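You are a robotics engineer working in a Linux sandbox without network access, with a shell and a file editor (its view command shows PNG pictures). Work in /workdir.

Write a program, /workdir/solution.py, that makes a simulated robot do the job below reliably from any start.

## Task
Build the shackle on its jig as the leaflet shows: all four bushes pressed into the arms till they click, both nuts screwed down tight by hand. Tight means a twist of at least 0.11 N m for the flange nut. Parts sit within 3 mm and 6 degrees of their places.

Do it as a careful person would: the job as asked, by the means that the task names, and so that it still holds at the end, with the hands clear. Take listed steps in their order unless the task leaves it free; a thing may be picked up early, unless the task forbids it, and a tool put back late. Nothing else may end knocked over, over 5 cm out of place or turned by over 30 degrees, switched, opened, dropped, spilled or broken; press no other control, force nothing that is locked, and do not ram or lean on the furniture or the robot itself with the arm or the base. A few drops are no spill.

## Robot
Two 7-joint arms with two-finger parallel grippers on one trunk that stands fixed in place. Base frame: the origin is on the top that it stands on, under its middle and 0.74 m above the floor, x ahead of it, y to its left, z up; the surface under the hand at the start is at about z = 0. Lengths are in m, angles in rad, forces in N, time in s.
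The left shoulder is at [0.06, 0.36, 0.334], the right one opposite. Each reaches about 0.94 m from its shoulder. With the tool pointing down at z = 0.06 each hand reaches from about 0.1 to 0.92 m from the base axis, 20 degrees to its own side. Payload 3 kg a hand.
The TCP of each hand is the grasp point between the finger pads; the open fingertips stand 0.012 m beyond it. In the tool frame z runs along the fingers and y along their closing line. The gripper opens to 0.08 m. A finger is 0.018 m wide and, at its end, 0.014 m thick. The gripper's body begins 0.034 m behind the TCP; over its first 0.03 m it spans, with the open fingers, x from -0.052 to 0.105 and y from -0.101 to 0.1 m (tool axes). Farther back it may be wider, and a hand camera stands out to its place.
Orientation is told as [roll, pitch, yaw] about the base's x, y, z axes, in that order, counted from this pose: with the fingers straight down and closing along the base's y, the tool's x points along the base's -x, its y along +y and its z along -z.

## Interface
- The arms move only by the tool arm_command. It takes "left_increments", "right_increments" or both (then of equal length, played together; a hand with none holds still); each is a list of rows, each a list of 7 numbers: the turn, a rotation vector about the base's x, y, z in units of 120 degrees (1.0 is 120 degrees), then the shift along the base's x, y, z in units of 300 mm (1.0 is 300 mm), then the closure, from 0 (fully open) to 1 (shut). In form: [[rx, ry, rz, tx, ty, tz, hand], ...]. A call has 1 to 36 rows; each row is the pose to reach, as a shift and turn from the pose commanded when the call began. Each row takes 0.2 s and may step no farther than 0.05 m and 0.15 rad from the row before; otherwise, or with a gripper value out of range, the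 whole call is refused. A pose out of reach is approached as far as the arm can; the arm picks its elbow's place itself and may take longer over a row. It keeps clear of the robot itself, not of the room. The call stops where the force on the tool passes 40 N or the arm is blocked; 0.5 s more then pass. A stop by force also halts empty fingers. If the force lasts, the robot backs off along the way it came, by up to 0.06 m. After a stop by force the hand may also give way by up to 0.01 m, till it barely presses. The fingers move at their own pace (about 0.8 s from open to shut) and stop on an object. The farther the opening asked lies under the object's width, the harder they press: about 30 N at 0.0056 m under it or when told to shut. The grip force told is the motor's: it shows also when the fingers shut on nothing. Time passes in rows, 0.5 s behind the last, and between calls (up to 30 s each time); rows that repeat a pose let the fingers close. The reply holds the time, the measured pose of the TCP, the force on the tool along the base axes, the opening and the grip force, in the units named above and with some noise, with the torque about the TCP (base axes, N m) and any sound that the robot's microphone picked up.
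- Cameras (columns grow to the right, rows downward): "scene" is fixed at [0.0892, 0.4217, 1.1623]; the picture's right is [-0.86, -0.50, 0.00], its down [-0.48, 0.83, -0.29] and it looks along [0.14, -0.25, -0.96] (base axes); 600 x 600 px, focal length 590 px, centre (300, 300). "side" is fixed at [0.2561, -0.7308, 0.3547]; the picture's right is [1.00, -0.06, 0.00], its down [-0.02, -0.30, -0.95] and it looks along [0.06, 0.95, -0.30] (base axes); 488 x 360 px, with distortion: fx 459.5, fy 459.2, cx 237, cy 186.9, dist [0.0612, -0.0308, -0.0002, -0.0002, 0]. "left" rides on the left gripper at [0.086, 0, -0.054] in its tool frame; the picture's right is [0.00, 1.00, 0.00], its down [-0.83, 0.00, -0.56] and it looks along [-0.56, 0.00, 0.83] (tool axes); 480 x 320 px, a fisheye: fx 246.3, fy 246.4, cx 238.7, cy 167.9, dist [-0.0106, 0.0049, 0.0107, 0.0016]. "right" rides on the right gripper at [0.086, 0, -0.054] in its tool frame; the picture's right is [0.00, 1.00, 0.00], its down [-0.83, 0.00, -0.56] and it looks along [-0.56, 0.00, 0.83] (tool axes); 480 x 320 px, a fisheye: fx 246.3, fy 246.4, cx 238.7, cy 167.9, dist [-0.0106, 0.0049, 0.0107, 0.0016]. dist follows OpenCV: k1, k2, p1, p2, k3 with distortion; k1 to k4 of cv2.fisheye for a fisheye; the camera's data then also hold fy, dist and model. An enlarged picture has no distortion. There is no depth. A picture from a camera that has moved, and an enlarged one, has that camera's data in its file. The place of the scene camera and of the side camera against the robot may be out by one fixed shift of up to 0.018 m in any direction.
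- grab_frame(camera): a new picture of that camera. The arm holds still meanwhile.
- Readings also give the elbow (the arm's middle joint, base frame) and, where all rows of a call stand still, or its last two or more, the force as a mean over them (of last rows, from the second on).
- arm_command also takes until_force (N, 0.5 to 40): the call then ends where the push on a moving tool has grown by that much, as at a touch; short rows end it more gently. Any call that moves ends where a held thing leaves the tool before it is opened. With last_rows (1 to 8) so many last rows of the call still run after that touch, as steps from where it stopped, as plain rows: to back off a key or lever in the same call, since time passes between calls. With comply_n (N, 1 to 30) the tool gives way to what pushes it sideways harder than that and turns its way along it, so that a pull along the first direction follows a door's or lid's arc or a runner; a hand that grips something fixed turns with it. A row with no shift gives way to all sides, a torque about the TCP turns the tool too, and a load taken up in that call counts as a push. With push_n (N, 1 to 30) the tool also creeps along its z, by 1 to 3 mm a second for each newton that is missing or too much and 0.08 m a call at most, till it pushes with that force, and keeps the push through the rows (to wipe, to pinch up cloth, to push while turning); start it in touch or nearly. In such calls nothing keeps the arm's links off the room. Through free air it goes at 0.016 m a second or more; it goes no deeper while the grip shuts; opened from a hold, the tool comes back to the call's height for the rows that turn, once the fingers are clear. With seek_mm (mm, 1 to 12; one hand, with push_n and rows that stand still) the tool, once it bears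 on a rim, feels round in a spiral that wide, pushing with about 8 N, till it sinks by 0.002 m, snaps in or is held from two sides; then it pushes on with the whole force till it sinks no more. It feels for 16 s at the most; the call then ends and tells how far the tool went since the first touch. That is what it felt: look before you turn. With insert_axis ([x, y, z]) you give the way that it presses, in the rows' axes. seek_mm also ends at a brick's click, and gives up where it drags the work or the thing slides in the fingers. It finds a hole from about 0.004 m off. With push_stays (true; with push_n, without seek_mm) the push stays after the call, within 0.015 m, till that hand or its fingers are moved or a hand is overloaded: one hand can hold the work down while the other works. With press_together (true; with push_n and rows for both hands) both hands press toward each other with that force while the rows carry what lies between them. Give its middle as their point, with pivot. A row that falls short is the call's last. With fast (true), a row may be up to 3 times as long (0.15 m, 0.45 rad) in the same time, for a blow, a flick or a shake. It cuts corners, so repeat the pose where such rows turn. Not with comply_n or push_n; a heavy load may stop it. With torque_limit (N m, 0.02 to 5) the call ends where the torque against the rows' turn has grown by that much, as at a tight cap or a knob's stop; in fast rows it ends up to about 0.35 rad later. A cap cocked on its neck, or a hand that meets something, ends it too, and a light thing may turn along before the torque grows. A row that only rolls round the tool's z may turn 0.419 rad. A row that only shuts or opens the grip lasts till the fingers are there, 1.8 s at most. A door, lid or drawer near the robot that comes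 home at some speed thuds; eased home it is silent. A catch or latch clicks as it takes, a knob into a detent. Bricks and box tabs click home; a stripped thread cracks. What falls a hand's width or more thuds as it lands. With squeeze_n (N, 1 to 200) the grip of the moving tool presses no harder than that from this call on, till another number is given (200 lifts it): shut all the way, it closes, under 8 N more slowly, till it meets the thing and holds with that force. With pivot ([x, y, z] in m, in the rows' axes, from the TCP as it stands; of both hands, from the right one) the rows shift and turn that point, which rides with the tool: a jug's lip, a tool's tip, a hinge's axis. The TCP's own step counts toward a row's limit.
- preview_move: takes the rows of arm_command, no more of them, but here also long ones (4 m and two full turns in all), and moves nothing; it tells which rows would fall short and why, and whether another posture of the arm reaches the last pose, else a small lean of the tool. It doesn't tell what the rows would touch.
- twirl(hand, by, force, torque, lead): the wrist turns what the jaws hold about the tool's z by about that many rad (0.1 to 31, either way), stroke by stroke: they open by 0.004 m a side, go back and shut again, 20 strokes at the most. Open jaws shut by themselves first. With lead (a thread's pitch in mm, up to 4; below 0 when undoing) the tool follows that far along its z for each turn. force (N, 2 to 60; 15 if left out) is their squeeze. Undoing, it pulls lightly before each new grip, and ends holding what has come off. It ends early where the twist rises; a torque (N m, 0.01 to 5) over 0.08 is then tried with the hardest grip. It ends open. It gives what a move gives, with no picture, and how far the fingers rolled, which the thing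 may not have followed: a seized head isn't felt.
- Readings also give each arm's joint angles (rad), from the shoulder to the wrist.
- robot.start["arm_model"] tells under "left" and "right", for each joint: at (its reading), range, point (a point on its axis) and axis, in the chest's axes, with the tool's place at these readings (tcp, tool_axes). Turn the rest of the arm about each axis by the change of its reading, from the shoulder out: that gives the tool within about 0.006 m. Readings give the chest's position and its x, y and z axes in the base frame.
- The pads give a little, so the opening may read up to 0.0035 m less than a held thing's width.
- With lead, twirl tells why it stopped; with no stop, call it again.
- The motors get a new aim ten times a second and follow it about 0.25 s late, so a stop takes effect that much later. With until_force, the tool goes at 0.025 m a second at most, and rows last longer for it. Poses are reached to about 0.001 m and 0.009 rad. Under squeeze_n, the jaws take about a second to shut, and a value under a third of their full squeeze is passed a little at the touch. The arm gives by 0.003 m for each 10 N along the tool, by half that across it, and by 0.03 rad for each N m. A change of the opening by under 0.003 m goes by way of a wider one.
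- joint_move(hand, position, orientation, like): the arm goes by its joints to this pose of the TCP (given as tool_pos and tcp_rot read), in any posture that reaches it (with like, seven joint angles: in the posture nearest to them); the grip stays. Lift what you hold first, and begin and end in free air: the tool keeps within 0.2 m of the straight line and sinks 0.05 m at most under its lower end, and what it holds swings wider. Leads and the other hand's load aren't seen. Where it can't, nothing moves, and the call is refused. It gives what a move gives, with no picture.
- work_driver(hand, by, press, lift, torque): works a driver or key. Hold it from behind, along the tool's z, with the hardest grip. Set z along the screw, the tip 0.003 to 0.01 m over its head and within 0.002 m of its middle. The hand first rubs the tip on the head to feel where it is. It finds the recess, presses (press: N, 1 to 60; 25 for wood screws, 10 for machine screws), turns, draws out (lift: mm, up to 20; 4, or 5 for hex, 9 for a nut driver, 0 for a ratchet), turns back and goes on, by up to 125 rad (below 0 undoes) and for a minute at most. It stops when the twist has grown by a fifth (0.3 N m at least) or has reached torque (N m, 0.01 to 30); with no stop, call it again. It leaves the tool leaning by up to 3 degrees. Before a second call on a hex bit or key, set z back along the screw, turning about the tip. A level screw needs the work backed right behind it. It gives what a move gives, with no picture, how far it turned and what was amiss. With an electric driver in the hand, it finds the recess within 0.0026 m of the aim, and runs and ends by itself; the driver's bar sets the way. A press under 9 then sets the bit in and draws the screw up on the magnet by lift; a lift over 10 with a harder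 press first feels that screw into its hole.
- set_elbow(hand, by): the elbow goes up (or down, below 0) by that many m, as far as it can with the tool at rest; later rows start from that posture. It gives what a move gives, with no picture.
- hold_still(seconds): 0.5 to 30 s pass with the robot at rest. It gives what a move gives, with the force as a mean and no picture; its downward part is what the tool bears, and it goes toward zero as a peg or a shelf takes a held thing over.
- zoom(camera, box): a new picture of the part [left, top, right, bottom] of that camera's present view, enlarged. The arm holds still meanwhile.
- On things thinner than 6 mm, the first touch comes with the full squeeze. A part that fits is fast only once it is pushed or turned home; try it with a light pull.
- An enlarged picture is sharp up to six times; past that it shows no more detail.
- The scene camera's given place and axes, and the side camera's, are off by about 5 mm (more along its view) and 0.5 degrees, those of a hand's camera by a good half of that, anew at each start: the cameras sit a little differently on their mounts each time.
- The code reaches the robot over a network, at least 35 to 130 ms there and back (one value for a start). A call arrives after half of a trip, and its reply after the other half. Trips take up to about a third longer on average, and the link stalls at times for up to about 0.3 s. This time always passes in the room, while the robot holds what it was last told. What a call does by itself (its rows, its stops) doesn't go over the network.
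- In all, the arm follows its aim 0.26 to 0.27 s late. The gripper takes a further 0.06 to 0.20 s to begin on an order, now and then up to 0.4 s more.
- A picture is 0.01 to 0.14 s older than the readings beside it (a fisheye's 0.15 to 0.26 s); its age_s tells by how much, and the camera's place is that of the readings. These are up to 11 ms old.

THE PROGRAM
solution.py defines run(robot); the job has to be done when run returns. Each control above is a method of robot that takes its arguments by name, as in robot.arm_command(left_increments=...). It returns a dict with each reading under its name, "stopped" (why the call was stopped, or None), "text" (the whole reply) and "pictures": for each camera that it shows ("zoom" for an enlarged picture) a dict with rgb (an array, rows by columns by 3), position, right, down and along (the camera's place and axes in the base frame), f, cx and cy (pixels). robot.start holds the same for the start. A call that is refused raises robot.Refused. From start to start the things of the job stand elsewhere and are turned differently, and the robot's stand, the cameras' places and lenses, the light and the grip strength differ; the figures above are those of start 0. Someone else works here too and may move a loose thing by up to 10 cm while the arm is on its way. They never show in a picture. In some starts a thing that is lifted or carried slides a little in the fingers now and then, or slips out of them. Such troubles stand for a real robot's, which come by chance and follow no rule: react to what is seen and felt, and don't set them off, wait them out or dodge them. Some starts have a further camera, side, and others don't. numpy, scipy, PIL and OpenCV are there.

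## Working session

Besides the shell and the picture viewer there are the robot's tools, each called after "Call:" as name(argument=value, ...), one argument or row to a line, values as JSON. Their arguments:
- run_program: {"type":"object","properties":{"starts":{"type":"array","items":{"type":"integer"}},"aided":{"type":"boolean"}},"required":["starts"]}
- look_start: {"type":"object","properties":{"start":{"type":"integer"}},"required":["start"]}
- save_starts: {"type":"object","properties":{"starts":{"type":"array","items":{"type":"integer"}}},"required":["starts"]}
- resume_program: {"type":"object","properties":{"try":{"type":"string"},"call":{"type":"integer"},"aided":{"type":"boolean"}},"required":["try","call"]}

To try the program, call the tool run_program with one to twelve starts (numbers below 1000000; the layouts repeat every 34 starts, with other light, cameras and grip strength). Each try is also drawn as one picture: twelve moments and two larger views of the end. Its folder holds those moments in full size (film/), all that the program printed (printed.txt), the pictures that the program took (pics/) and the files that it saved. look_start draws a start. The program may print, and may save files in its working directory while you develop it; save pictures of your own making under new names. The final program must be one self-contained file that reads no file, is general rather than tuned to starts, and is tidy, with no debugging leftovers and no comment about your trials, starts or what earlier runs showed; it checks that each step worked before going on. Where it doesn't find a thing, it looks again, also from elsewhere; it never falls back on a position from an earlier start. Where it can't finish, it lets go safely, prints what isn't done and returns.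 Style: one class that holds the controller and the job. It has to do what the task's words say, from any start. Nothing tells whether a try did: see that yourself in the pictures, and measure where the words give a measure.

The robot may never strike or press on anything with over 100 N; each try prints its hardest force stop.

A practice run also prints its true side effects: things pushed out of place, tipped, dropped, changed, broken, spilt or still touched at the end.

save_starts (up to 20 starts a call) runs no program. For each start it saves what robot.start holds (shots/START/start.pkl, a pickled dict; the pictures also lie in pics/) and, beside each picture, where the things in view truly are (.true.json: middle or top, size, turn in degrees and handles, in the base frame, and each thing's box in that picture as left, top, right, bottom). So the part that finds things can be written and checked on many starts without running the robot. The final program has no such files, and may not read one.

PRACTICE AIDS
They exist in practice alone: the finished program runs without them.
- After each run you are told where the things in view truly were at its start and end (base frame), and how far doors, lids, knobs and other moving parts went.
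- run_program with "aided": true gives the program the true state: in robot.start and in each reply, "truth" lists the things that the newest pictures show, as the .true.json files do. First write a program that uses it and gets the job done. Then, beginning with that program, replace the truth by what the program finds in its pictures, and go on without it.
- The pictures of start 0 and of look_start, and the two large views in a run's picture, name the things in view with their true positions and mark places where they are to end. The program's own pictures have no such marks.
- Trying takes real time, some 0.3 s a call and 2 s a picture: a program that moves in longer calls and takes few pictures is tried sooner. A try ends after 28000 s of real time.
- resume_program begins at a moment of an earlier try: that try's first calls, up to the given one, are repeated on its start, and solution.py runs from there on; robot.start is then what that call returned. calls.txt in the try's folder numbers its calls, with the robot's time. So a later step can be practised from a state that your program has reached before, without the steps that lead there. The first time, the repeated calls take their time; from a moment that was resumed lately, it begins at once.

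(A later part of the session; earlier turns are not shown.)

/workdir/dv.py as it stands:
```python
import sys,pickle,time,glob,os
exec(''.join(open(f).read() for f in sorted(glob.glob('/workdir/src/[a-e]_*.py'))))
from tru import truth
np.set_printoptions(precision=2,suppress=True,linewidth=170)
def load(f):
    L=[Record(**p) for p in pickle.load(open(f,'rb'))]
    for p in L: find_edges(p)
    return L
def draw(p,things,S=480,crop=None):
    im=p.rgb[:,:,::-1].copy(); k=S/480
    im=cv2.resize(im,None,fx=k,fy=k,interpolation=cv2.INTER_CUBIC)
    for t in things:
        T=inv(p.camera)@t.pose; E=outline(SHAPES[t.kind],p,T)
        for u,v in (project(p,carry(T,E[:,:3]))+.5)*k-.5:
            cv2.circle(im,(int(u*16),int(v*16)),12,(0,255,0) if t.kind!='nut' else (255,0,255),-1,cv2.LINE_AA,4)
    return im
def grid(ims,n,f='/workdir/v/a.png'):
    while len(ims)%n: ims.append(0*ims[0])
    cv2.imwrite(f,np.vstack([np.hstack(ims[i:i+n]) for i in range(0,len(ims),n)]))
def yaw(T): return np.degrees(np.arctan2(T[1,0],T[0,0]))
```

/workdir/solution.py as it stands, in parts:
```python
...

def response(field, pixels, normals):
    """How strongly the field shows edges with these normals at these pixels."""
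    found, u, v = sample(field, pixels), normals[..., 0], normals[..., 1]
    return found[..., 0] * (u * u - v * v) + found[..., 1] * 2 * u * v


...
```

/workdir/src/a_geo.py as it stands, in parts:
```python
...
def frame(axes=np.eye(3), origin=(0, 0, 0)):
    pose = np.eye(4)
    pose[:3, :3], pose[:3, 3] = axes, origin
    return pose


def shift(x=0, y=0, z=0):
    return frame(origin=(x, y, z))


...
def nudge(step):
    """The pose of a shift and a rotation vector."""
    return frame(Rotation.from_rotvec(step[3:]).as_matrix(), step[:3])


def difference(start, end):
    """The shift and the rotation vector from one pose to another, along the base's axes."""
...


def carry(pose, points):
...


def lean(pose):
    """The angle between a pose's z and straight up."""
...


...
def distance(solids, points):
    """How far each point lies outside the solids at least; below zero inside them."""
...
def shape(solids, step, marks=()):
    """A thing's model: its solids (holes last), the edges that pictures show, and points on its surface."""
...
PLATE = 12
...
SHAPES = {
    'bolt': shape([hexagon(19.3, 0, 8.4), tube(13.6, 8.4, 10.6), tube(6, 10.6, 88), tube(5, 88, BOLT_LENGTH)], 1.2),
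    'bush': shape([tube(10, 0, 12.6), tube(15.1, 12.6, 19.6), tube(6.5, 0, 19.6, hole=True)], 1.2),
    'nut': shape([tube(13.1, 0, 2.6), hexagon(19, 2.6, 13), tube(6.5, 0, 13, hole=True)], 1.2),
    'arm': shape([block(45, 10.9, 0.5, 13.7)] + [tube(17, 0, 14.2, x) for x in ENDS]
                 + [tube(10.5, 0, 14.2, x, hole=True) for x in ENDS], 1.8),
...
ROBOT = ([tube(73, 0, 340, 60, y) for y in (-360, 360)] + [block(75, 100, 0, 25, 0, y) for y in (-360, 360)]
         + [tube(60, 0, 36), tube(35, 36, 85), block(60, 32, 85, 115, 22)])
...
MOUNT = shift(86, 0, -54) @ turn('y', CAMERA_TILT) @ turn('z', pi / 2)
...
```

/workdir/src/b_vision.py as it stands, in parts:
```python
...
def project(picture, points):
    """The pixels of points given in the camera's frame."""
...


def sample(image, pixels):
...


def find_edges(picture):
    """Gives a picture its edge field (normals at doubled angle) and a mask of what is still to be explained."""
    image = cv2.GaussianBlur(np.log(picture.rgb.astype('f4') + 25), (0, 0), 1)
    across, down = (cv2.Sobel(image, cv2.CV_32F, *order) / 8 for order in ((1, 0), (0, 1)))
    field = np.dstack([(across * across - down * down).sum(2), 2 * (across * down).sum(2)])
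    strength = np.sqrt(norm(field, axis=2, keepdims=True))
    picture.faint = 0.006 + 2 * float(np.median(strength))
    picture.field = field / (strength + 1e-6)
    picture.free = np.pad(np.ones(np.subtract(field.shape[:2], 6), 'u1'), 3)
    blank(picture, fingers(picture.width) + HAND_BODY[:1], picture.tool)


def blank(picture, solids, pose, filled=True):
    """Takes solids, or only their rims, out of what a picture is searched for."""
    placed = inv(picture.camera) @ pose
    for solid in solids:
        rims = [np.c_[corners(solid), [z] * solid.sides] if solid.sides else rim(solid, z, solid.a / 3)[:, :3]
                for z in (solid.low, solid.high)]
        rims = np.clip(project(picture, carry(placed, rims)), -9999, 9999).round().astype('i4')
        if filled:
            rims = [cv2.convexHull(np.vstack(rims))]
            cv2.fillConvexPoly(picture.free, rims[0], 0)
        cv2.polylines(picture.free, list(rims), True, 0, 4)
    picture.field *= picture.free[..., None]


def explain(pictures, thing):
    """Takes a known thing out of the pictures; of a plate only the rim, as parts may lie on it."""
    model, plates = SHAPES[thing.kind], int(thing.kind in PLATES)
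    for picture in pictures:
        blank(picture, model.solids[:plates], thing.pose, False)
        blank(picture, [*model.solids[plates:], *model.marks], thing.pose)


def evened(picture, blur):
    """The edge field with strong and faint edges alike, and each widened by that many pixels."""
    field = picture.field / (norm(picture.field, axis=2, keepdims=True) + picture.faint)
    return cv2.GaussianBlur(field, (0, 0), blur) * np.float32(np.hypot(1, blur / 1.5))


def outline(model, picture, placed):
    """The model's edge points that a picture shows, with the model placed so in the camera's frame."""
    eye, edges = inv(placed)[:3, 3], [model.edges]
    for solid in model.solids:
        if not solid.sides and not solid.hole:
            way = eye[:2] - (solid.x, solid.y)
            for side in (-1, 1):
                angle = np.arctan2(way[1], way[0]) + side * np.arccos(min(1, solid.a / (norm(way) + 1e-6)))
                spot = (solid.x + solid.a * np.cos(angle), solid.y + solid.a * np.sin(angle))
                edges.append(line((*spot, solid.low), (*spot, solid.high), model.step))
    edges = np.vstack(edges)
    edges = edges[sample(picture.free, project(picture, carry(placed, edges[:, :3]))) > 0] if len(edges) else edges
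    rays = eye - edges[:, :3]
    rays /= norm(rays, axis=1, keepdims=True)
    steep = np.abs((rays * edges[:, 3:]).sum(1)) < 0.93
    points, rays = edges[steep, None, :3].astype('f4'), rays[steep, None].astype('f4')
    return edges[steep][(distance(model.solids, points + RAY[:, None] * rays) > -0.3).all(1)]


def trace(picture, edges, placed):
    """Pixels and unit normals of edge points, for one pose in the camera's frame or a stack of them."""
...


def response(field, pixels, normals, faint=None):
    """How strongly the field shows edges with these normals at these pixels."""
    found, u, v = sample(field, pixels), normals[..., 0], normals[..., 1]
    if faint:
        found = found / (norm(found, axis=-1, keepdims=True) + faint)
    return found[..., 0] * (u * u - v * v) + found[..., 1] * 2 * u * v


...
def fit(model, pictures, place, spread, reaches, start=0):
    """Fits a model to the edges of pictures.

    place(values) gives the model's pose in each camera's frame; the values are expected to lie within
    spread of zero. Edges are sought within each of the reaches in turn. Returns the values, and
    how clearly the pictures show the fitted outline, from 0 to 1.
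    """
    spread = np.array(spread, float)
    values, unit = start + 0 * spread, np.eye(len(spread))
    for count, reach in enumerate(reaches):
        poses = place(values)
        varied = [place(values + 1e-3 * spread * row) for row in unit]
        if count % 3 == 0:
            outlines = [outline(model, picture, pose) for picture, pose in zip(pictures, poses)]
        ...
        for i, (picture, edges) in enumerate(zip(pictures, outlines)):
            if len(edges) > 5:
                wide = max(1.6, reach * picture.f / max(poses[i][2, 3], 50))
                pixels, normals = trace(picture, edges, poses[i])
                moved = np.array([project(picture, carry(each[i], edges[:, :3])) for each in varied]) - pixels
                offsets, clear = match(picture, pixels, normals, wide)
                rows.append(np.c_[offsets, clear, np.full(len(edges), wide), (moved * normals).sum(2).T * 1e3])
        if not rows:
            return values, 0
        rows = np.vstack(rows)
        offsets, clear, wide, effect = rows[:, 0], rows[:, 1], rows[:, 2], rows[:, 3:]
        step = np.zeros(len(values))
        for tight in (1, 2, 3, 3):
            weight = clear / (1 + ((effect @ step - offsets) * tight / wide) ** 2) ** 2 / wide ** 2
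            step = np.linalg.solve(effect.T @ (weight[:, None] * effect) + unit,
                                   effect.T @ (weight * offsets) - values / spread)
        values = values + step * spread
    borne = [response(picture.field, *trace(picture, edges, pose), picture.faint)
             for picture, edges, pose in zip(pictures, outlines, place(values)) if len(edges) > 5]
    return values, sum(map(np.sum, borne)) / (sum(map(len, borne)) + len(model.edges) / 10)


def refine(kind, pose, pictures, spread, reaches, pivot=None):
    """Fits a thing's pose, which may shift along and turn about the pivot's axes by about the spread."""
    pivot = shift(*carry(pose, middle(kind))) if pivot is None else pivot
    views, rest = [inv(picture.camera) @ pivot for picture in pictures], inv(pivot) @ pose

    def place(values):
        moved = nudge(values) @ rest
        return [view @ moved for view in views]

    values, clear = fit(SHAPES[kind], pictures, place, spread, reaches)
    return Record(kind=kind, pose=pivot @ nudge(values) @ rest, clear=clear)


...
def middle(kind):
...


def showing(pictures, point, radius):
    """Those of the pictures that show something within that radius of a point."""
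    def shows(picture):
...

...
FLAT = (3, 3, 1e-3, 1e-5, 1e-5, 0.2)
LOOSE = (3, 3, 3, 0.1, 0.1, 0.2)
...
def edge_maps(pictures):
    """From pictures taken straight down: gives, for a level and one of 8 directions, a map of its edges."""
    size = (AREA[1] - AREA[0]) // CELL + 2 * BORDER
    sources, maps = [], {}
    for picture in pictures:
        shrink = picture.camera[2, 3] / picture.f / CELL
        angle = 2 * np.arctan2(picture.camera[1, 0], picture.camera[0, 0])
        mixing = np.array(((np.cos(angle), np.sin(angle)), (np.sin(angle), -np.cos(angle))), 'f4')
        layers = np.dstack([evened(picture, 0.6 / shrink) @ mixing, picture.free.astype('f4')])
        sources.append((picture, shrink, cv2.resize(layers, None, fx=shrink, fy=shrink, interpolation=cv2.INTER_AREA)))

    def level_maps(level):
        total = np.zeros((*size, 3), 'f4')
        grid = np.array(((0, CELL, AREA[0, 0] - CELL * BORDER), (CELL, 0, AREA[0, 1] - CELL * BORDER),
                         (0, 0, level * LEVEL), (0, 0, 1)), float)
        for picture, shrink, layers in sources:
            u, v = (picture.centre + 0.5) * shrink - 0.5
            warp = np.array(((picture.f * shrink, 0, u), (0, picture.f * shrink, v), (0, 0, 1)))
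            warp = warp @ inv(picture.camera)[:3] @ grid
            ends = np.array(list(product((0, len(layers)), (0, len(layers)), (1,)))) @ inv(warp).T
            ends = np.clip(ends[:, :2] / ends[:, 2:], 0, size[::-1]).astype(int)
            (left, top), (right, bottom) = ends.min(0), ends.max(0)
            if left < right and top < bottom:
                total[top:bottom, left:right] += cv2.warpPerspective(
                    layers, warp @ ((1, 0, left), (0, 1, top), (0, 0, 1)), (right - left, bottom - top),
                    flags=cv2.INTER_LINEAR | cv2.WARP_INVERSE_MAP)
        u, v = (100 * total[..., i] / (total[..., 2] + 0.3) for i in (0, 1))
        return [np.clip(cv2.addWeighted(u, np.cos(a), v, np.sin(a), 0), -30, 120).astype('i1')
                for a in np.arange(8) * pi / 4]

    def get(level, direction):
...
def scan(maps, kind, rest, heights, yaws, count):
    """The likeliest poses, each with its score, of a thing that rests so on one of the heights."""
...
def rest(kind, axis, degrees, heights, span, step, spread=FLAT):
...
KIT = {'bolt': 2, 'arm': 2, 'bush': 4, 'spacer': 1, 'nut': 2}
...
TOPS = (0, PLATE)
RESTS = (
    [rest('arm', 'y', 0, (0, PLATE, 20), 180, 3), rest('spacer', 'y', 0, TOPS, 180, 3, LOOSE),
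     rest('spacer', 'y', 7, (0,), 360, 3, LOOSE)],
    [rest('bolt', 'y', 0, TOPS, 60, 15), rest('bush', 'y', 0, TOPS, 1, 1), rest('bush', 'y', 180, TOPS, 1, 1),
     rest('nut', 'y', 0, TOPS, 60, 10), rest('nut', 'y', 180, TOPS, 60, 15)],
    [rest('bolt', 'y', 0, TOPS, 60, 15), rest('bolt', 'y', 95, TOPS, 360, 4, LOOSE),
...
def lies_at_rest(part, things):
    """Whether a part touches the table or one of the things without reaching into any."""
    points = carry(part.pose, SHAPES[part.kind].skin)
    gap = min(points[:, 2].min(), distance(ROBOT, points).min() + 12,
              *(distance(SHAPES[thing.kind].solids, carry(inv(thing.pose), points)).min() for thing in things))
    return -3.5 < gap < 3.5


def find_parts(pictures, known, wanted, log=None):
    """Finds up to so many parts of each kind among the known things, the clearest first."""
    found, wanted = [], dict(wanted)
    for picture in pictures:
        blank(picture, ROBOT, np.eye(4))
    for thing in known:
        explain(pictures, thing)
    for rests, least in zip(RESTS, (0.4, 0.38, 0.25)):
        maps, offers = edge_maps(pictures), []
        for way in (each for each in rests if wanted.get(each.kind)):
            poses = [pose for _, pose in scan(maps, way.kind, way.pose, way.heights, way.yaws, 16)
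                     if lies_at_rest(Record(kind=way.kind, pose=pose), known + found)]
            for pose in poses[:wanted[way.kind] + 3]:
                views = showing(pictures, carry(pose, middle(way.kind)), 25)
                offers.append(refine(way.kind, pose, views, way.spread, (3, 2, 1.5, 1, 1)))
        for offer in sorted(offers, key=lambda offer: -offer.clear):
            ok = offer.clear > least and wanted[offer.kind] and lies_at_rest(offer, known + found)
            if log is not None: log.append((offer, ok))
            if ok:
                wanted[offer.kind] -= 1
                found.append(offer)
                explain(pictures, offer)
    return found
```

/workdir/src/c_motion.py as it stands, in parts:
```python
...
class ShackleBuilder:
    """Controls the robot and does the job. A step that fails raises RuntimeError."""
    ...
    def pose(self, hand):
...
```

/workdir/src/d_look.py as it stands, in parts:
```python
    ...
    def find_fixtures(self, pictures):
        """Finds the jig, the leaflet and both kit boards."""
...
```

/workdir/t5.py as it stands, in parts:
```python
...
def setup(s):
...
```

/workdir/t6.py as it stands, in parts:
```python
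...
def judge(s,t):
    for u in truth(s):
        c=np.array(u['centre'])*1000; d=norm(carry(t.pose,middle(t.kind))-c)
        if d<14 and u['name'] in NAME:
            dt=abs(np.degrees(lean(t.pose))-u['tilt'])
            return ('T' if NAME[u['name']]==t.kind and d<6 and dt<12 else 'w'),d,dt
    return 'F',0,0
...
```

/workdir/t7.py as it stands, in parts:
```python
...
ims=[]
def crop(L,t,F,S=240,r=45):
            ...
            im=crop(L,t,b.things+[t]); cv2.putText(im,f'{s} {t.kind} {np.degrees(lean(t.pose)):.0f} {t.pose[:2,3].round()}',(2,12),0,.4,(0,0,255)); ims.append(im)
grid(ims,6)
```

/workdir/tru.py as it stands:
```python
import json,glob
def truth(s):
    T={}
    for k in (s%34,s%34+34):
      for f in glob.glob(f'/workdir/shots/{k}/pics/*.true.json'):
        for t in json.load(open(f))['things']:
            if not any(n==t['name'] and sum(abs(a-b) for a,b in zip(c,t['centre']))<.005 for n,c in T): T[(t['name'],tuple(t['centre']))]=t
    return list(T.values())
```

```bash
cd /workdir && cat > t8.py <<'EOF'
from t6 import *
s=6
L,J=setup(s); V=showing(L,J[:3,3],100)
for d in (0,2,-2):
  for re in ((.5,),(7,),(7,5),(7,5,3),(7,5,3,2,2),(7,5,3,2,1.5,1,1)):
    t=refine('jig',shift(0,d)@J,V,FLAT,re); print(t.pose[:2,3].round(1),round(t.clear,2),end=' ')
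  print()
for p in V:
    t=refine('jig',J,[p],FLAT,(3,2,1,1)); print(p.hand,p.camera[:3,3].round(),t.pose[:2,3].round(1),round(t.clear,2))
EOF
python3 t8.py
```

```text
[ 300.  -100.1] 0.69 [300.2 -99.6] 0.7 [300.1 -99.5] 0.69 [300.  -99.7] 0.69 [ 300. -100.] 0.69 [ 300.  -100.1] 0.69 
[300. -98.] 0.69 [300.1 -98.3] 0.7 [300.1 -98.4] 0.7 [300.  -98.4] 0.7 [300.  -98.1] 0.69 [300. -98.] 0.69 
[ 300.  -101.5] 0.65 [ 300.2 -100.6] 0.68 [ 300.2 -100.2] 0.69 [ 300.1 -100.2] 0.69 [ 300.  -100.1] 0.69 [ 300.  -100.1] 0.69 
left [352. 100. 485.] [300.7 -99.8] 0.63
left [352. 100. 485.] [ 299.9 -100.1] 0.56
left [353. 301. 484.] [ 300.7 -100.8] 0.61
left [353. 301. 484.] [ 300.6 -101. ] 0.54
right [351. -99. 481.] [ 300.4 -100.4] 0.54
right [351. -99. 481.] [ 299.  -100.1] 0.57
right [351. -99. 481.] [ 300.  -100.3] 0.48
right [351. -99. 481.] [ 300.3 -100.2] 0.49
right [ 352. -298.  482.] [299.6 -98.4] 0.65
right [ 352. -298.  482.] [299.8 -98.3] 0.57
right [ 351. -498.  482.] [300.4 -99.9] 0.49
right [ 351. -498.  482.] [ 300.5 -101.2] 0.43
```

```bash
cd /workdir && cat > t8.py <<'EOF'
from dv import *
for f,n in (('runs/008_start2/log.pkl',14),('runs/009_start6/log.pkl',12)):
  for z in pickle.load(open(f,'rb'))[:n]:
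    T=z['tool'].copy(); T[:3,3]*=1000
    C=frame(np.c_[z['right'],z['down'],z['along']],1000*np.array(z['position']))
    w,s=difference(T@MOUNT,C); print(z['hand'][0],T[:3,3].round(),w.round(1),(T[:3,:3].T@w).round(1),np.degrees(s).round(2))
print(z.keys(), z['position'], z['right'])
EOF
python3 t8.py
```

```text
l [ 328. -200.  180.] [-1.   0.2  1.4] [ 1.6  0.2 -0.7] [-0.05 -0.05  0.  ]
l [ 328. -200.  180.] [-1.   0.2  1.4] [ 1.6  0.2 -0.7] [-0.05 -0.06  0.01]
l [ 328. -200.  180.] [-1.   0.2  1.4] [ 1.6  0.2 -0.7] [-0.06 -0.07  0.01]
l [ 295. -174.  180.] [-1.   0.4  1.2] [ 0.8 -0.9 -1.1] [-0.02  0.03 -0.05]
l [ 295. -174.  180.] [-1.   0.4  1.2] [ 0.8 -0.9 -1.1] [-0.02  0.03 -0.03]
l [ 295. -174.  180.] [-1.   0.5  1.3] [ 0.9 -0.9 -1.2] [-0.03  0.03 -0.03]
l [ 326. -190.  180.] [-1.   0.4  1.2] [-0.6 -0.7 -1.3] [-0.02 -0.07  0.04]
l [ 326. -190.  180.] [-1.   0.5  1.2] [-0.6 -0.8 -1.3] [-0.02 -0.07  0.04]
l [ 326. -190.  180.] [-1.   0.5  1.3] [-0.6 -0.8 -1.4] [-0.03 -0.07  0.05]
l [ 294. -228.  179.] [-1.2  0.2  1.1] [ 0.2  1.2 -1.1] [ 0.03 -0.04 -0.05]
l [ 294. -228.  179.] [-1.2  0.2  1.1] [ 0.2  1.2 -1.1] [ 0.03 -0.04 -0.04]
l [ 294. -228.  179.] [-1.2  0.2  1.1] [ 0.2  1.2 -1.1] [ 0.03 -0.04 -0.03]
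l [ 238. -148.  160.] [-0.9  0.5  1. ] [ 0.9 -0.2 -1.2] [-0.05 -0.03 -0.09]
l [ 238. -148.  160.] [-0.9  0.5  1.1] [ 0.8 -0.2 -1.3] [-0.05 -0.02 -0.09]
l [340. 420. 328.] [-1.  -0.8  0.6] [ 1.2 -0.8  0. ] [-0.08 -0.04 -0.03]
l [340. 420. 328.] [-1.  -0.8  0.6] [ 1.2 -0.8  0. ] [-0.08 -0.04 -0.03]
l [340. 420. 328.] [-1.  -0.8  0.6] [ 1.2 -0.8  0. ] [-0.08 -0.04 -0.03]
l [340. 420. 328.] [-1.  -0.8  0.6] [ 1.2 -0.8  0. ] [-0.08 -0.04 -0.03]
l [340. 420. 328.] [-1.  -0.8  0.6] [ 1.2 -0.8  0. ] [-0.07 -0.04 -0.03]
l [340. 139. 327.] [-0.9 -1.   1. ] [ 1.3 -1.  -0.3] [-0.   -0.01 -0.03]
l [340. 139. 327.] [-0.9 -1.   1. ] [ 1.3 -1.  -0.3] [-0.01 -0.01 -0.03]
l [340. 139. 327.] [-0.9 -1.   1. ] [ 1.3 -1.  -0.3] [-0.01 -0.01 -0.04]
l [340. 139. 327.] [-0.9 -1.   1. ] [ 1.3 -1.  -0.3] [-0.01 -0.01 -0.04]
l [340. 139. 327.] [-0.9 -1.   1. ] [ 1.3 -1.  -0.3] [-0.01 -0.01 -0.04]
r [ 340. -419.  327.] [ 0.1 -0.3 -0.2] [-0.2 -0.3  0.1] [-0.05 -0.04  0.05]
r [ 340. -419.  327.] [ 0.1 -0.3 -0.2] [-0.2 -0.3  0.1] [-0.05 -0.05  0.05]
dict_keys(['position', 'right', 'down', 'along', 'f', 'cx', 'cy', 'age_s', 'rgb', 'tool', 'tools', 'tag', 'hand', 'truth', 'width']) [ 0.3  -0.42  0.42] [-0.  1. -0.]
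```

```bash
cd /workdir/src && python3 - <<'EOF'
s=open('b_vision.py').read()
s=s.replace("""    picture.free = np.pad(""","""    angle = np.arctan2(field[..., 1], field[..., 0]) / 2
    pixels, normals = np.indices(angle.shape, 'f4')[::-1].transpose(1, 2, 0), np.dstack([np.cos(angle), np.sin(angle)])
    strength = strength[..., 0]
    picture.crest = (strength >= sample(strength, pixels + normals)) & (strength > sample(strength, pixels - normals))
    picture.free = np.pad(""")
a=s.index("def evened"); b=s.index("def outline")
s=s[:a]+'''def ridges(picture, blur):
    """The crests of the edge field, strong and faint ones alike, each widened by that many pixels."""
    strength = np.hypot(picture.field[..., 0], picture.field[..., 1])
    field = picture.field * (picture.crest * strength / (strength * strength + picture.faint ** 2))[..., None]
    return cv2.GaussianBlur(field, (0, 0), blur) * np.float32(2.5 * blur)


'''+s[b:]
s=s.replace("def response(field, pixels, normals, faint=None):","def response(field, pixels, normals):")
s=s.replace("""    if faint:
        found = found / (norm(found, axis=-1, keepdims=True) + faint)
""","")
s=s.replace("""    borne = [response(picture.field, *trace(picture, edges, pose), picture.faint)
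             for picture, edges, pose in zip(pictures, outlines, place(values)) if len(edges) > 5]
""","""    borne = [np.minimum(1, response(sharp_ridges(picture, pose[2, 3]), *trace(picture, edges, pose)))
             for picture, edges, pose in zip(pictures, outlines, place(values)) if len(edges) > 5]
""")
s=s.replace("def outline(model",'''def sharp_ridges(picture, depth):
    if picture.sharp is None:
        picture.sharp = ridges(picture, max(1.1, 0.35 * picture.f / max(depth, 80)))
    return picture.sharp


def outline(model''')
s=s.replace("    picture.field *= picture.free[..., None]\n","    picture.field[picture.free == 0] = 0\n    picture.sharp = None\n")
s=s.replace("evened(","ridges(").replace("ridges(picture, 0.6 / shrink)","ridges(picture, 0.7 / shrink)")
s=s.replace("np.clip(cv2.addWeighted(u, np.cos(a), v, np.sin(a), 0), -30, 120)","np.clip(cv2.addWeighted(u, np.cos(a), v, np.sin(a), 0), -30, 90)")
s=s.replace("""    gap = min(points[:, 2].min(), distance(ROBOT, points).min() + 12,
              *(distance(SHAPES[thing.kind].solids, carry(inv(thing.pose), points)).min() for thing in things))
    return -3.5 < gap < 3.5""","""    gaps = np.min([points[:, 2], distance(ROBOT, points) + 12]
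                  + [distance(SHAPES[thing.kind].solids, carry(inv(thing.pose), points)) for thing in things], 0)
    crowded = any(norm(carry(thing.pose, middle(thing.kind)) - points.mean(0)) < 16
                  for thing in things if thing.kind in KIT)
    return -4 < gaps.min() < 3.5 and (gaps < -1.5).mean() < 0.08 and not crowded""")
s=s.replace("zip(RESTS, (0.4, 0.38, 0.25))","zip(RESTS, (0.35, 0.33, 0.18))")
s=s.replace("        maps, offers = edge_maps(pictures), []","        maps, offers = edge_maps(pictures), []")
open('b_vision.py','w').write(s)
EOF
cd ..; (python3 t6.py 34 35 3 6 7 11 & python3 t6.py 16 19 23 25 27 29; wait)
```

```text
16 11 3+10s arT.64 arT.61 sp1T.60 buT.64 nuT.62 boT.60 boT.58 buT.57 buT.53 buT.48 nu179F.46 | rej bu180F.47 nu180w.46 nu180F.44 bu179w.42 nu179F.38 err 2.8
19 11 3+11s arT.70 arT.67 sp2T.63 boT.68 bu179T.64 buT.63 nuT.61 boT.61 buT.60 nuT.58 buF.43 | rej nu179F.54 nu180F.49 nu180w.40 buw.40 nuw.37 err 1.6
23 11 3+11s sp7T.66 arT.65 arT.62 buT.60 buT.55 buT.54 buT.52 boT.50 nuT.48 nu180w.47 boF.35 | rej nu180F.43 bu180w.41 nu179w.41 bu180w.40 buF.39 err 4.1
25 11 3+8s arT.63 arT.59 sp2T.56 buT.56 nu179T.55 nuT.48 buT.47 buT.47 buT.45 boT.42 boT.37 | rej nu179F.41 bu180w.36 bu180w.36 sp3w.34 nu180w.33 err 2.8
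27 11 3+9s arT.67 arT.64 nuT.65 boT.63 buT.62 buT.59 buT.59 boT.57 buT.57 nuT.54 sp85F.31 | rej bu179F.48 nu180w.44 nu180F.39 sp5w.35 arF.34 err 1.6
29 11 2+6s arT.70 spT.67 arT.62 buT.67 nuT.63 buT.62 buT.62 buT.58 boT.49 boT.47 nu180F.42 | rej bu180w.44 bu180w.41 nu180F.41 nu180w.39 nu180w.36 err 2.2
34 11 3+10s arT.66 arT.53 sp3T.48 buT.58 boT.58 buT.55 buT.54 boT.52 nuT.51 nu180F.50 buT.43 | rej nu180F.45 sp5w.44 nu180w.37 nu180w.36 buF.35 err 3.8
35 11 3+9s arT.68 arT.63 sp2T.63 nuT.61 buT.59 buT.58 boT.57 buT.56 nu180T.53 buT.52 boT.50 | rej nu180F.44 nu180w.43 nu180F.43 sp1w.36 nu180w.35 err 3.3
3 11 2+10s arT.65 arT.62 sp1T.56 nuT.58 boT.57 buT.57 boT.56 nuT.52 buT.52 buT.50 bu179F.33 | rej nu180F.47 nu180w.45 arF.35 spw.35 nu180w.35 err 2.6
6 11 3+15s arT.70 arT.61 sp7T.57 bu180T.67 nuT.65 buT.58 bu179T.58 boT.57 buT.56 nuT.52 bo96T.28 | rej buw.48 nu180w.48 bu180F.46 buw.45 nu180F.44 err 3.1
7 11 4+9s arT.65 arT.63 sp1T.48 buT.68 buT.64 boT.49 nuT.49 buT.46 buT.45 nu180F.44 bo95T.45 | rej nu180w.43 sp1F.40 nu180w.38 spw.35 bu180w.35 err 3.0
11 11 2+8s arT.64 sp6T.63 arT.61 nuT.58 nuT.55 buT.55 buT.54 buT.53 boT.51 boT.49 bu90T.47 | rej nu180w.49 bu179w.46 nu180F.45 bu90F.45 nu180F.41 err 2.6
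```

```bash
cd /workdir/src && python3 - <<'EOF'
s=open('b_vision.py').read()
a=s.index("RESTS = (")
s=s[:a]+'''LONG_PARTS = [rest('arm', 'y', 0, (0, PLATE, 20), 180, 3), rest('spacer', 'y', 0, TOPS, 180, 3, LOOSE),
              rest('spacer', 'y', 7, (0,), 360, 3, LOOSE)]
ROUND_PARTS = [rest('bolt', 'y', 0, TOPS, 60, 15), rest('bush', 'y', 0, TOPS, 1, 1), rest('bush', 'y', 180, TOPS, 1, 1),
               rest('nut', 'y', 0, TOPS, 60, 10), rest('nut', 'y', 180, TOPS, 60, 15)]
TIPPED_PARTS = ([rest('bolt', 'y', 95, TOPS, 360, 4, LOOSE), rest('arm', 'y', 7, TOPS, 360, 3, LOOSE),
                 rest('arm', 'x', 90, TOPS, 180, 3, LOOSE), rest('spacer', 'x', 90, TOPS, 180, 3, LOOSE)]
                + [rest('bush', 'y', degrees, TOPS, 360, 15, LOOSE) for degrees in (35, 66, 90, 145)]
                + [rest('nut', 'y', degrees, TOPS, 360, 15, LOOSE) for degrees in (45, 105, 140)])


def lies_at_rest(kind, pose, things):
    """Whether a part touches the table or one of the things without reaching into any."""
    points = carry(pose, SHAPES[kind].skin)
    gaps = np.min([points[:, 2], distance(ROBOT, points) + 12]
                  + [distance(SHAPES[thing.kind].solids, carry(inv(thing.pose), points)) for thing in things], 0)
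    return -4 < gaps.min() < 3.5 and (gaps < -1.5).mean() < 0.08


def find_parts(pictures, known, wanted, log=None):
    """Finds up to so many parts of each kind among the known things, the clearest first."""
    found, wanted = [], dict(wanted)
    for picture in pictures:
        blank(picture, ROBOT, np.eye(4))
    for thing in known:
        explain(pictures, thing)
    for rests, least in ((LONG_PARTS, 0.42), (ROUND_PARTS, 0.42), (LONG_PARTS + ROUND_PARTS + TIPPED_PARTS, 0.2)):
        maps, offers = edge_maps(pictures), []
        for way in (each for each in rests if wanted.get(each.kind)):
            poses = [pose for _, pose in scan(maps, way.kind, way.pose, way.heights, way.yaws, 24)
                     if lies_at_rest(way.kind, pose, known + found)]
            for pose in poses[:wanted[way.kind] + 3]:
                views = showing(pictures, carry(pose, middle(way.kind)), 25)
                offers.append((refine(way.kind, pose, views, way.spread, (3, 2, 1.5, 1, 1)), views))
        for offer, views in sorted(offers, key=lambda pair: -pair[0].clear):
            ok = (offer.clear > least and wanted[offer.kind] and lies_at_rest(offer.kind, offer.pose, known + found)
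                    and clearness(offer.kind, offer.pose, views) > 0.85 * offer.clear)
            if log is not None: log.append((offer, ok))
            if ok:
                wanted[offer.kind] -= 1
                found.append(offer)
                explain(pictures, offer)
    return found


'''
a=s.index("    borne = [np.minimum"); b=s.index("def refine")
s=s[:a]+'''    return values


def clearness(kind, pose, pictures):
    """How clearly the pictures show a thing's outline at a pose, from 0 to 1."""
    total, count = 0, len(SHAPES[kind].edges) / 10
    for picture in pictures:
        placed = inv(picture.camera) @ pose
        edges = outline(SHAPES[kind], picture, placed)
        if len(edges) > 5:
            if picture.sharp is None:
                picture.sharp = ridges(picture, max(1.1, 0.35 * picture.f / max(placed[2, 3], 80)))
            total += np.minimum(1, response(picture.sharp, *trace(picture, edges, placed))).sum()
            count += len(edges)
    return total / count


'''+s[b:]
a=s.index("def sharp_ridges"); b=s.index("def outline")
s=s[:a]+s[b:]
s=s.replace("            return values, 0\n","            break\n")
s=s.replace(""" Returns the values, and
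    how clearly the pictures show the fitted outline, from 0 to 1.""",""" Returns the values.""")
s=s.replace("""    values, clear = fit(SHAPES[kind], pictures, place, spread, reaches)
    return Record(kind=kind, pose=pivot @ nudge(values) @ rest, clear=clear)""","""    pose = pivot @ nudge(fit(SHAPES[kind], pictures, place, spread, reaches)) @ rest
    return Record(kind=kind, pose=pose, clear=clearness(kind, pose, pictures))""")
s=s.replace("""    edges = edges[sample(picture.free, project(picture, carry(placed, edges[:, :3]))) > 0] if len(edges) else edges
""","""    edges = edges[sample(picture.free, project(picture, carry(placed, edges[:, :3]))) > 0]
""")
open('b_vision.py','w').write(s)
EOF
cd ..; (python3 t6.py 34 35 3 6 7 11 & python3 t6.py 16 19 23 25 27 29; wait)
```

```text
16 11 4+13s arT.64 arT.61 sp1T.60 buT.64 nuT.62 boT.60 boT.58 buT.57 buT.53 buT.48 nu180F.44 | rej bu180F.46 nu179F.46 nu180w.46 bu179w.42 nu179F.38 err 2.8
19 11 3+11s arT.70 arT.67 sp2T.62 boT.68 bu179T.64 buT.63 nuT.61 boT.61 buT.60 nuT.58 buF.43 | rej nu179F.54 nu180F.49 nu180w.41 buw.40 nuw.37 err 1.6
23 11 3+11s sp7T.66 arT.65 arT.62 buT.60 buT.55 buT.54 buT.52 boT.50 nuT.48 nu180w.47 bo94T.41 | rej nuT.46 nu180F.43 bu180w.42 nu179w.41 bu180w.40 err 4.1
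25 11 3+14s arT.63 arT.59 sp2T.56 buT.56 nu179T.55 nuT.48 buT.47 buT.47 buT.45 boF.43 boT.42 | rej nu179F.41 boT.37 boT.37 bu180w.36 bu180w.36 err 2.4
27 11 3+13s arT.67 arT.64 nuT.65 boT.63 buT.62 buT.59 buT.59 boT.58 buT.57 nuT.54 sp85F.32 | rej bu179F.48 nu180w.44 nu180F.39 sp5w.35 arF.34 err 1.6
29 11 3+11s arT.70 spT.67 arT.62 buT.67 nuT.63 buT.62 buT.62 buT.58 boT.50 boT.47 nu46T.42 | rej bu180w.44 nu180F.42 bu180w.41 nu180F.41 nuw.39 err 2.2
34 11 4+15s arT.66 arT.53 sp3T.49 buT.59 boT.58 buT.55 buT.54 boT.52 nuT.51 buT.43 nuw.47 | rej nu180F.49 nu180F.45 nu180F.45 sp5w.44 nu45F.42 err 5.0
35 11 3+10s arT.68 arT.63 sp2T.63 nuT.61 buT.59 buT.58 boT.56 buT.56 nu180T.53 buT.52 boT.50 | rej nu180F.44 nu180w.43 nu180F.43 sp1w.36 bu180w.35 err 3.3
3 11 3+14s arT.65 arT.62 sp1T.56 nuT.58 boT.57 buT.57 boT.56 nuT.52 buT.52 buT.50 bu64T.51 | rej bu31w.48 nu180F.47 nu180w.45 bu180w.40 bu81F.39 err 2.8
6 11 3+13s arT.70 arT.61 sp7T.56 bu180T.67 nuT.65 buT.58 bu179T.58 boT.57 buT.56 nuT.52 bo96T.28 | rej buw.48 nu180w.48 bu180F.45 buw.45 nu180F.44 err 3.1
7 11 3+13s arT.65 arT.63 sp1T.48 buT.68 buT.64 nuT.50 boT.50 buT.46 buT.45 nuw.54 bo95T.45 | rej nu180w.49 nu180F.43 nu180w.43 nu111F.41 nu111F.40 err 6.4
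11 11 3+13s arT.64 sp6T.63 arT.61 nuT.57 nuT.55 buT.55 buT.54 buT.53 boT.51 boT.49 bu90T.47 | rej bu180w.52 nu180w.49 bu179w.46 nu180F.45 bu90F.45 err 2.6
```

```bash
cd /workdir && python3 - <<'EOF'
s=open('t7.py').read()
s=s.replace("grid(ims,6)","""    for u in truth(s):
        c=np.array(u['centre'])*1000
        if u['name'] in NAME and not any(norm(carry(t.pose,middle(t.kind))-c)<14 for t in F):
            t=Record(kind='nut',pose=shift(*c)@shift(z=-6)); im=crop(L,t,[],r=70); cv2.putText(im,f"{s} missed {u['name']} {u['tilt']}",(2,12),0,.4,(0,0,255)); ims.append(im)
grid(ims,6)""")
open('t7.py','w').write(s)
EOF
python3 t7.py 16 19 25 27 34 7 23
```

```text
(no output)
```

View /workdir/v/a.png

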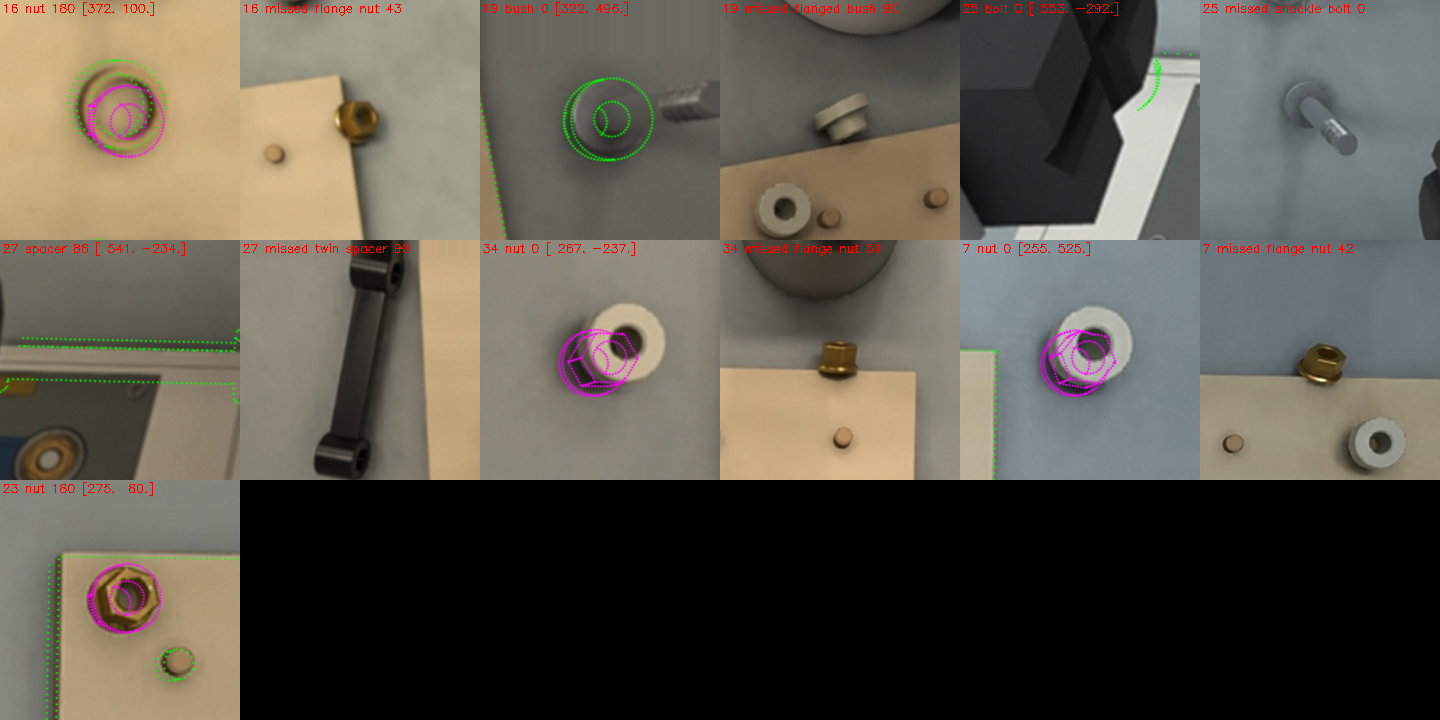

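```bash
cd /workdir
cd src && python3 - <<'EOF'
s=open('b_vision.py').read()
s=s.replace("""and a mask of what is still to be explained.\"\"\"""","""and its crests.

    Its mask is 0 where the fingers hide the view, 1 where a known thing explains it and 2 elsewhere.
    \"\"\"""")
s=s.replace("np.pad(np.ones(np.subtract(field.shape[:2], 6), 'u1'), 3)","np.pad(np.full(np.subtract(field.shape[:2], 6), 2, 'u1'), 3)")
s=s.replace("HAND_BODY[:1], picture.tool)","HAND_BODY[:1], picture.tool, 0)")
s=s.replace("def blank(picture, solids, pose, filled=True):","def blank(picture, solids, pose, mark=1, filled=True):")
s=s.replace("    placed = inv(picture.camera) @ pose\n    for solid in solids:\n        rims","    placed, mask = inv(picture.camera) @ pose, np.full_like(picture.free, 2)\n    for solid in solids:\n        rims")
s=s.replace("cv2.fillConvexPoly(picture.free, rims[0], 0)","cv2.fillConvexPoly(mask, rims[0], mark)")
s=s.replace("cv2.polylines(picture.free, list(rims), True, 0, 4)\n","cv2.polylines(mask, list(rims), True, mark, 4 if filled else 2)\n    picture.free = np.minimum(picture.free, mask)\n")
s=s.replace("picture.field[picture.free == 0] = 0","picture.field[mask < 2] = 0")
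s=s.replace("thing.pose, False)","thing.pose, filled=False)")
s=s.replace("""            total += np.minimum(1, response(picture.sharp, *trace(picture, edges, placed))).sum()
            count += len(edges)""","""            pixels, normals = trace(picture, edges, placed)
            total += np.minimum(1, response(picture.sharp, pixels, normals)).sum()
            count += sample(picture.free, pixels).sum() / 2""")
s=s.replace("picture.free.astype('f4')])","picture.free / np.float32(2)])")
open('b_vision.py','w').write(s)
EOF
cd ..; cat > t8.py <<'EOF'
from t6 import *
for s,k,ax,deg,c in ((27,'spacer','x',90,(356,-499)),(34,'nut','y',45,(92,8)),(7,'nut','y',45,(239,358)),(16,'nut','y',45,(256,-388)),(19,'bush','y',90,(189,339)),(25,'bolt','y',0,(465,12))):
    L,J=setup(s); b=ShackleBuilder(r); b.find_fixtures(L)
    F=find_parts(L,b.things,{**KIT,k:KIT[k]-1}); M=edge_maps(L)
    w=rest(k,ax,deg,TOPS,360,4)
    C=scan(M,k,w.pose,w.heights,w.yaws,200)
    for i,(sc,T) in enumerate(C):
        if norm(carry(T,middle(k))[:2]-c)<12:
            t=refine(k,T,showing(L,T[:3,3],25),LOOSE,(3,2,1.5,1,1))
            print(s,k,i,'%.2f top %.2f'%(sc,C[0][0]),carry(T,middle(k)).round(),lies_at_rest(k,T,b.things+F),'->',round(t.clear,2),carry(t.pose,middle(k)).round(),np.degrees(lean(t.pose)).round(),lies_at_rest(k,t.pose,b.things+F)); break
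    else: print(s,'none')
EOF
(python3 t8.py & python3 t6.py 34 7 16 19 25 27; wait)
```

```text
27 spacer 0 0.30 top 0.30 [ 358. -498.   13.] True -> 0.29 [ 358. -497.   12.] 91.0 True
34 nut 2 0.23 top 0.28 [92.  8. 14.] True -> 0.31 [92.  9. 14.] 52.0 True
7 nut 0 0.31 top 0.31 [242. 360.  14.] True -> 0.37 [241. 359.  14.] 41.0 True
16 nut 0 0.32 top 0.32 [ 256. -388.   14.] True -> 0.32 [ 256. -387.   16.] 46.0 True
19 bush 0 0.39 top 0.39 [190. 340.  15.] True -> 0.48 [189. 340.  15.] 87.0 True
25 bolt 0 0.33 top 0.33 [464.  14.  46.] True -> 0.38 [464.  14.  46.] 1.0 True
34 11 3+18s arT.59 arT.49 sp3T.46 buT.59 boT.58 buT.55 buT.55 nuT.52 boT.50 buT.41 nu105F.35 | rej nu180F.47 nu180F.45 sp6w.39 nu180w.37 nu180w.37 err 3.7
7 11 4+16s arT.59 arT.56 sp1T.48 buT.69 buT.59 nuT.48 boT.47 buT.46 buT.43 bo95T.45 nu110F.35 | rej nu180F.43 nu180w.39 nu180w.37 nu42T.33 spw.31 err 3.0
16 11 4+15s sp2T.59 arT.57 arT.53 nuT.62 buT.62 boT.60 boT.58 buT.58 buT.49 buT.48 nu110F.38 | rej nu180F.47 nu179w.47 bu179w.42 nu179F.38 bu180w.37 err 2.7
19 11 4+14s arT.63 sp2T.62 arT.61 bu180T.64 buT.63 boT.63 nuT.62 boT.61 buT.60 nuT.58 bu87T.47 | rej nu180F.54 nu180F.49 buF.43 nu180w.41 buw.40 err 1.6
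25 11 4+14s arT.57 sp2T.54 arT.53 buT.57 nu179T.55 buT.47 nuT.45 buT.44 buT.43 boT.42 boT.37 | rej nu179F.41 bu179w.37 bu180w.36 nu180w.34 spw.32 err 2.8
27 11 4+14s arT.61 arT.57 nuT.66 boT.63 buT.62 buT.59 buT.59 boT.58 buT.57 nuT.54 sp95F.31 | rej nu179w.45 nu180F.39 arF.36 sp4w.31 nu180w.31 err 1.6
```

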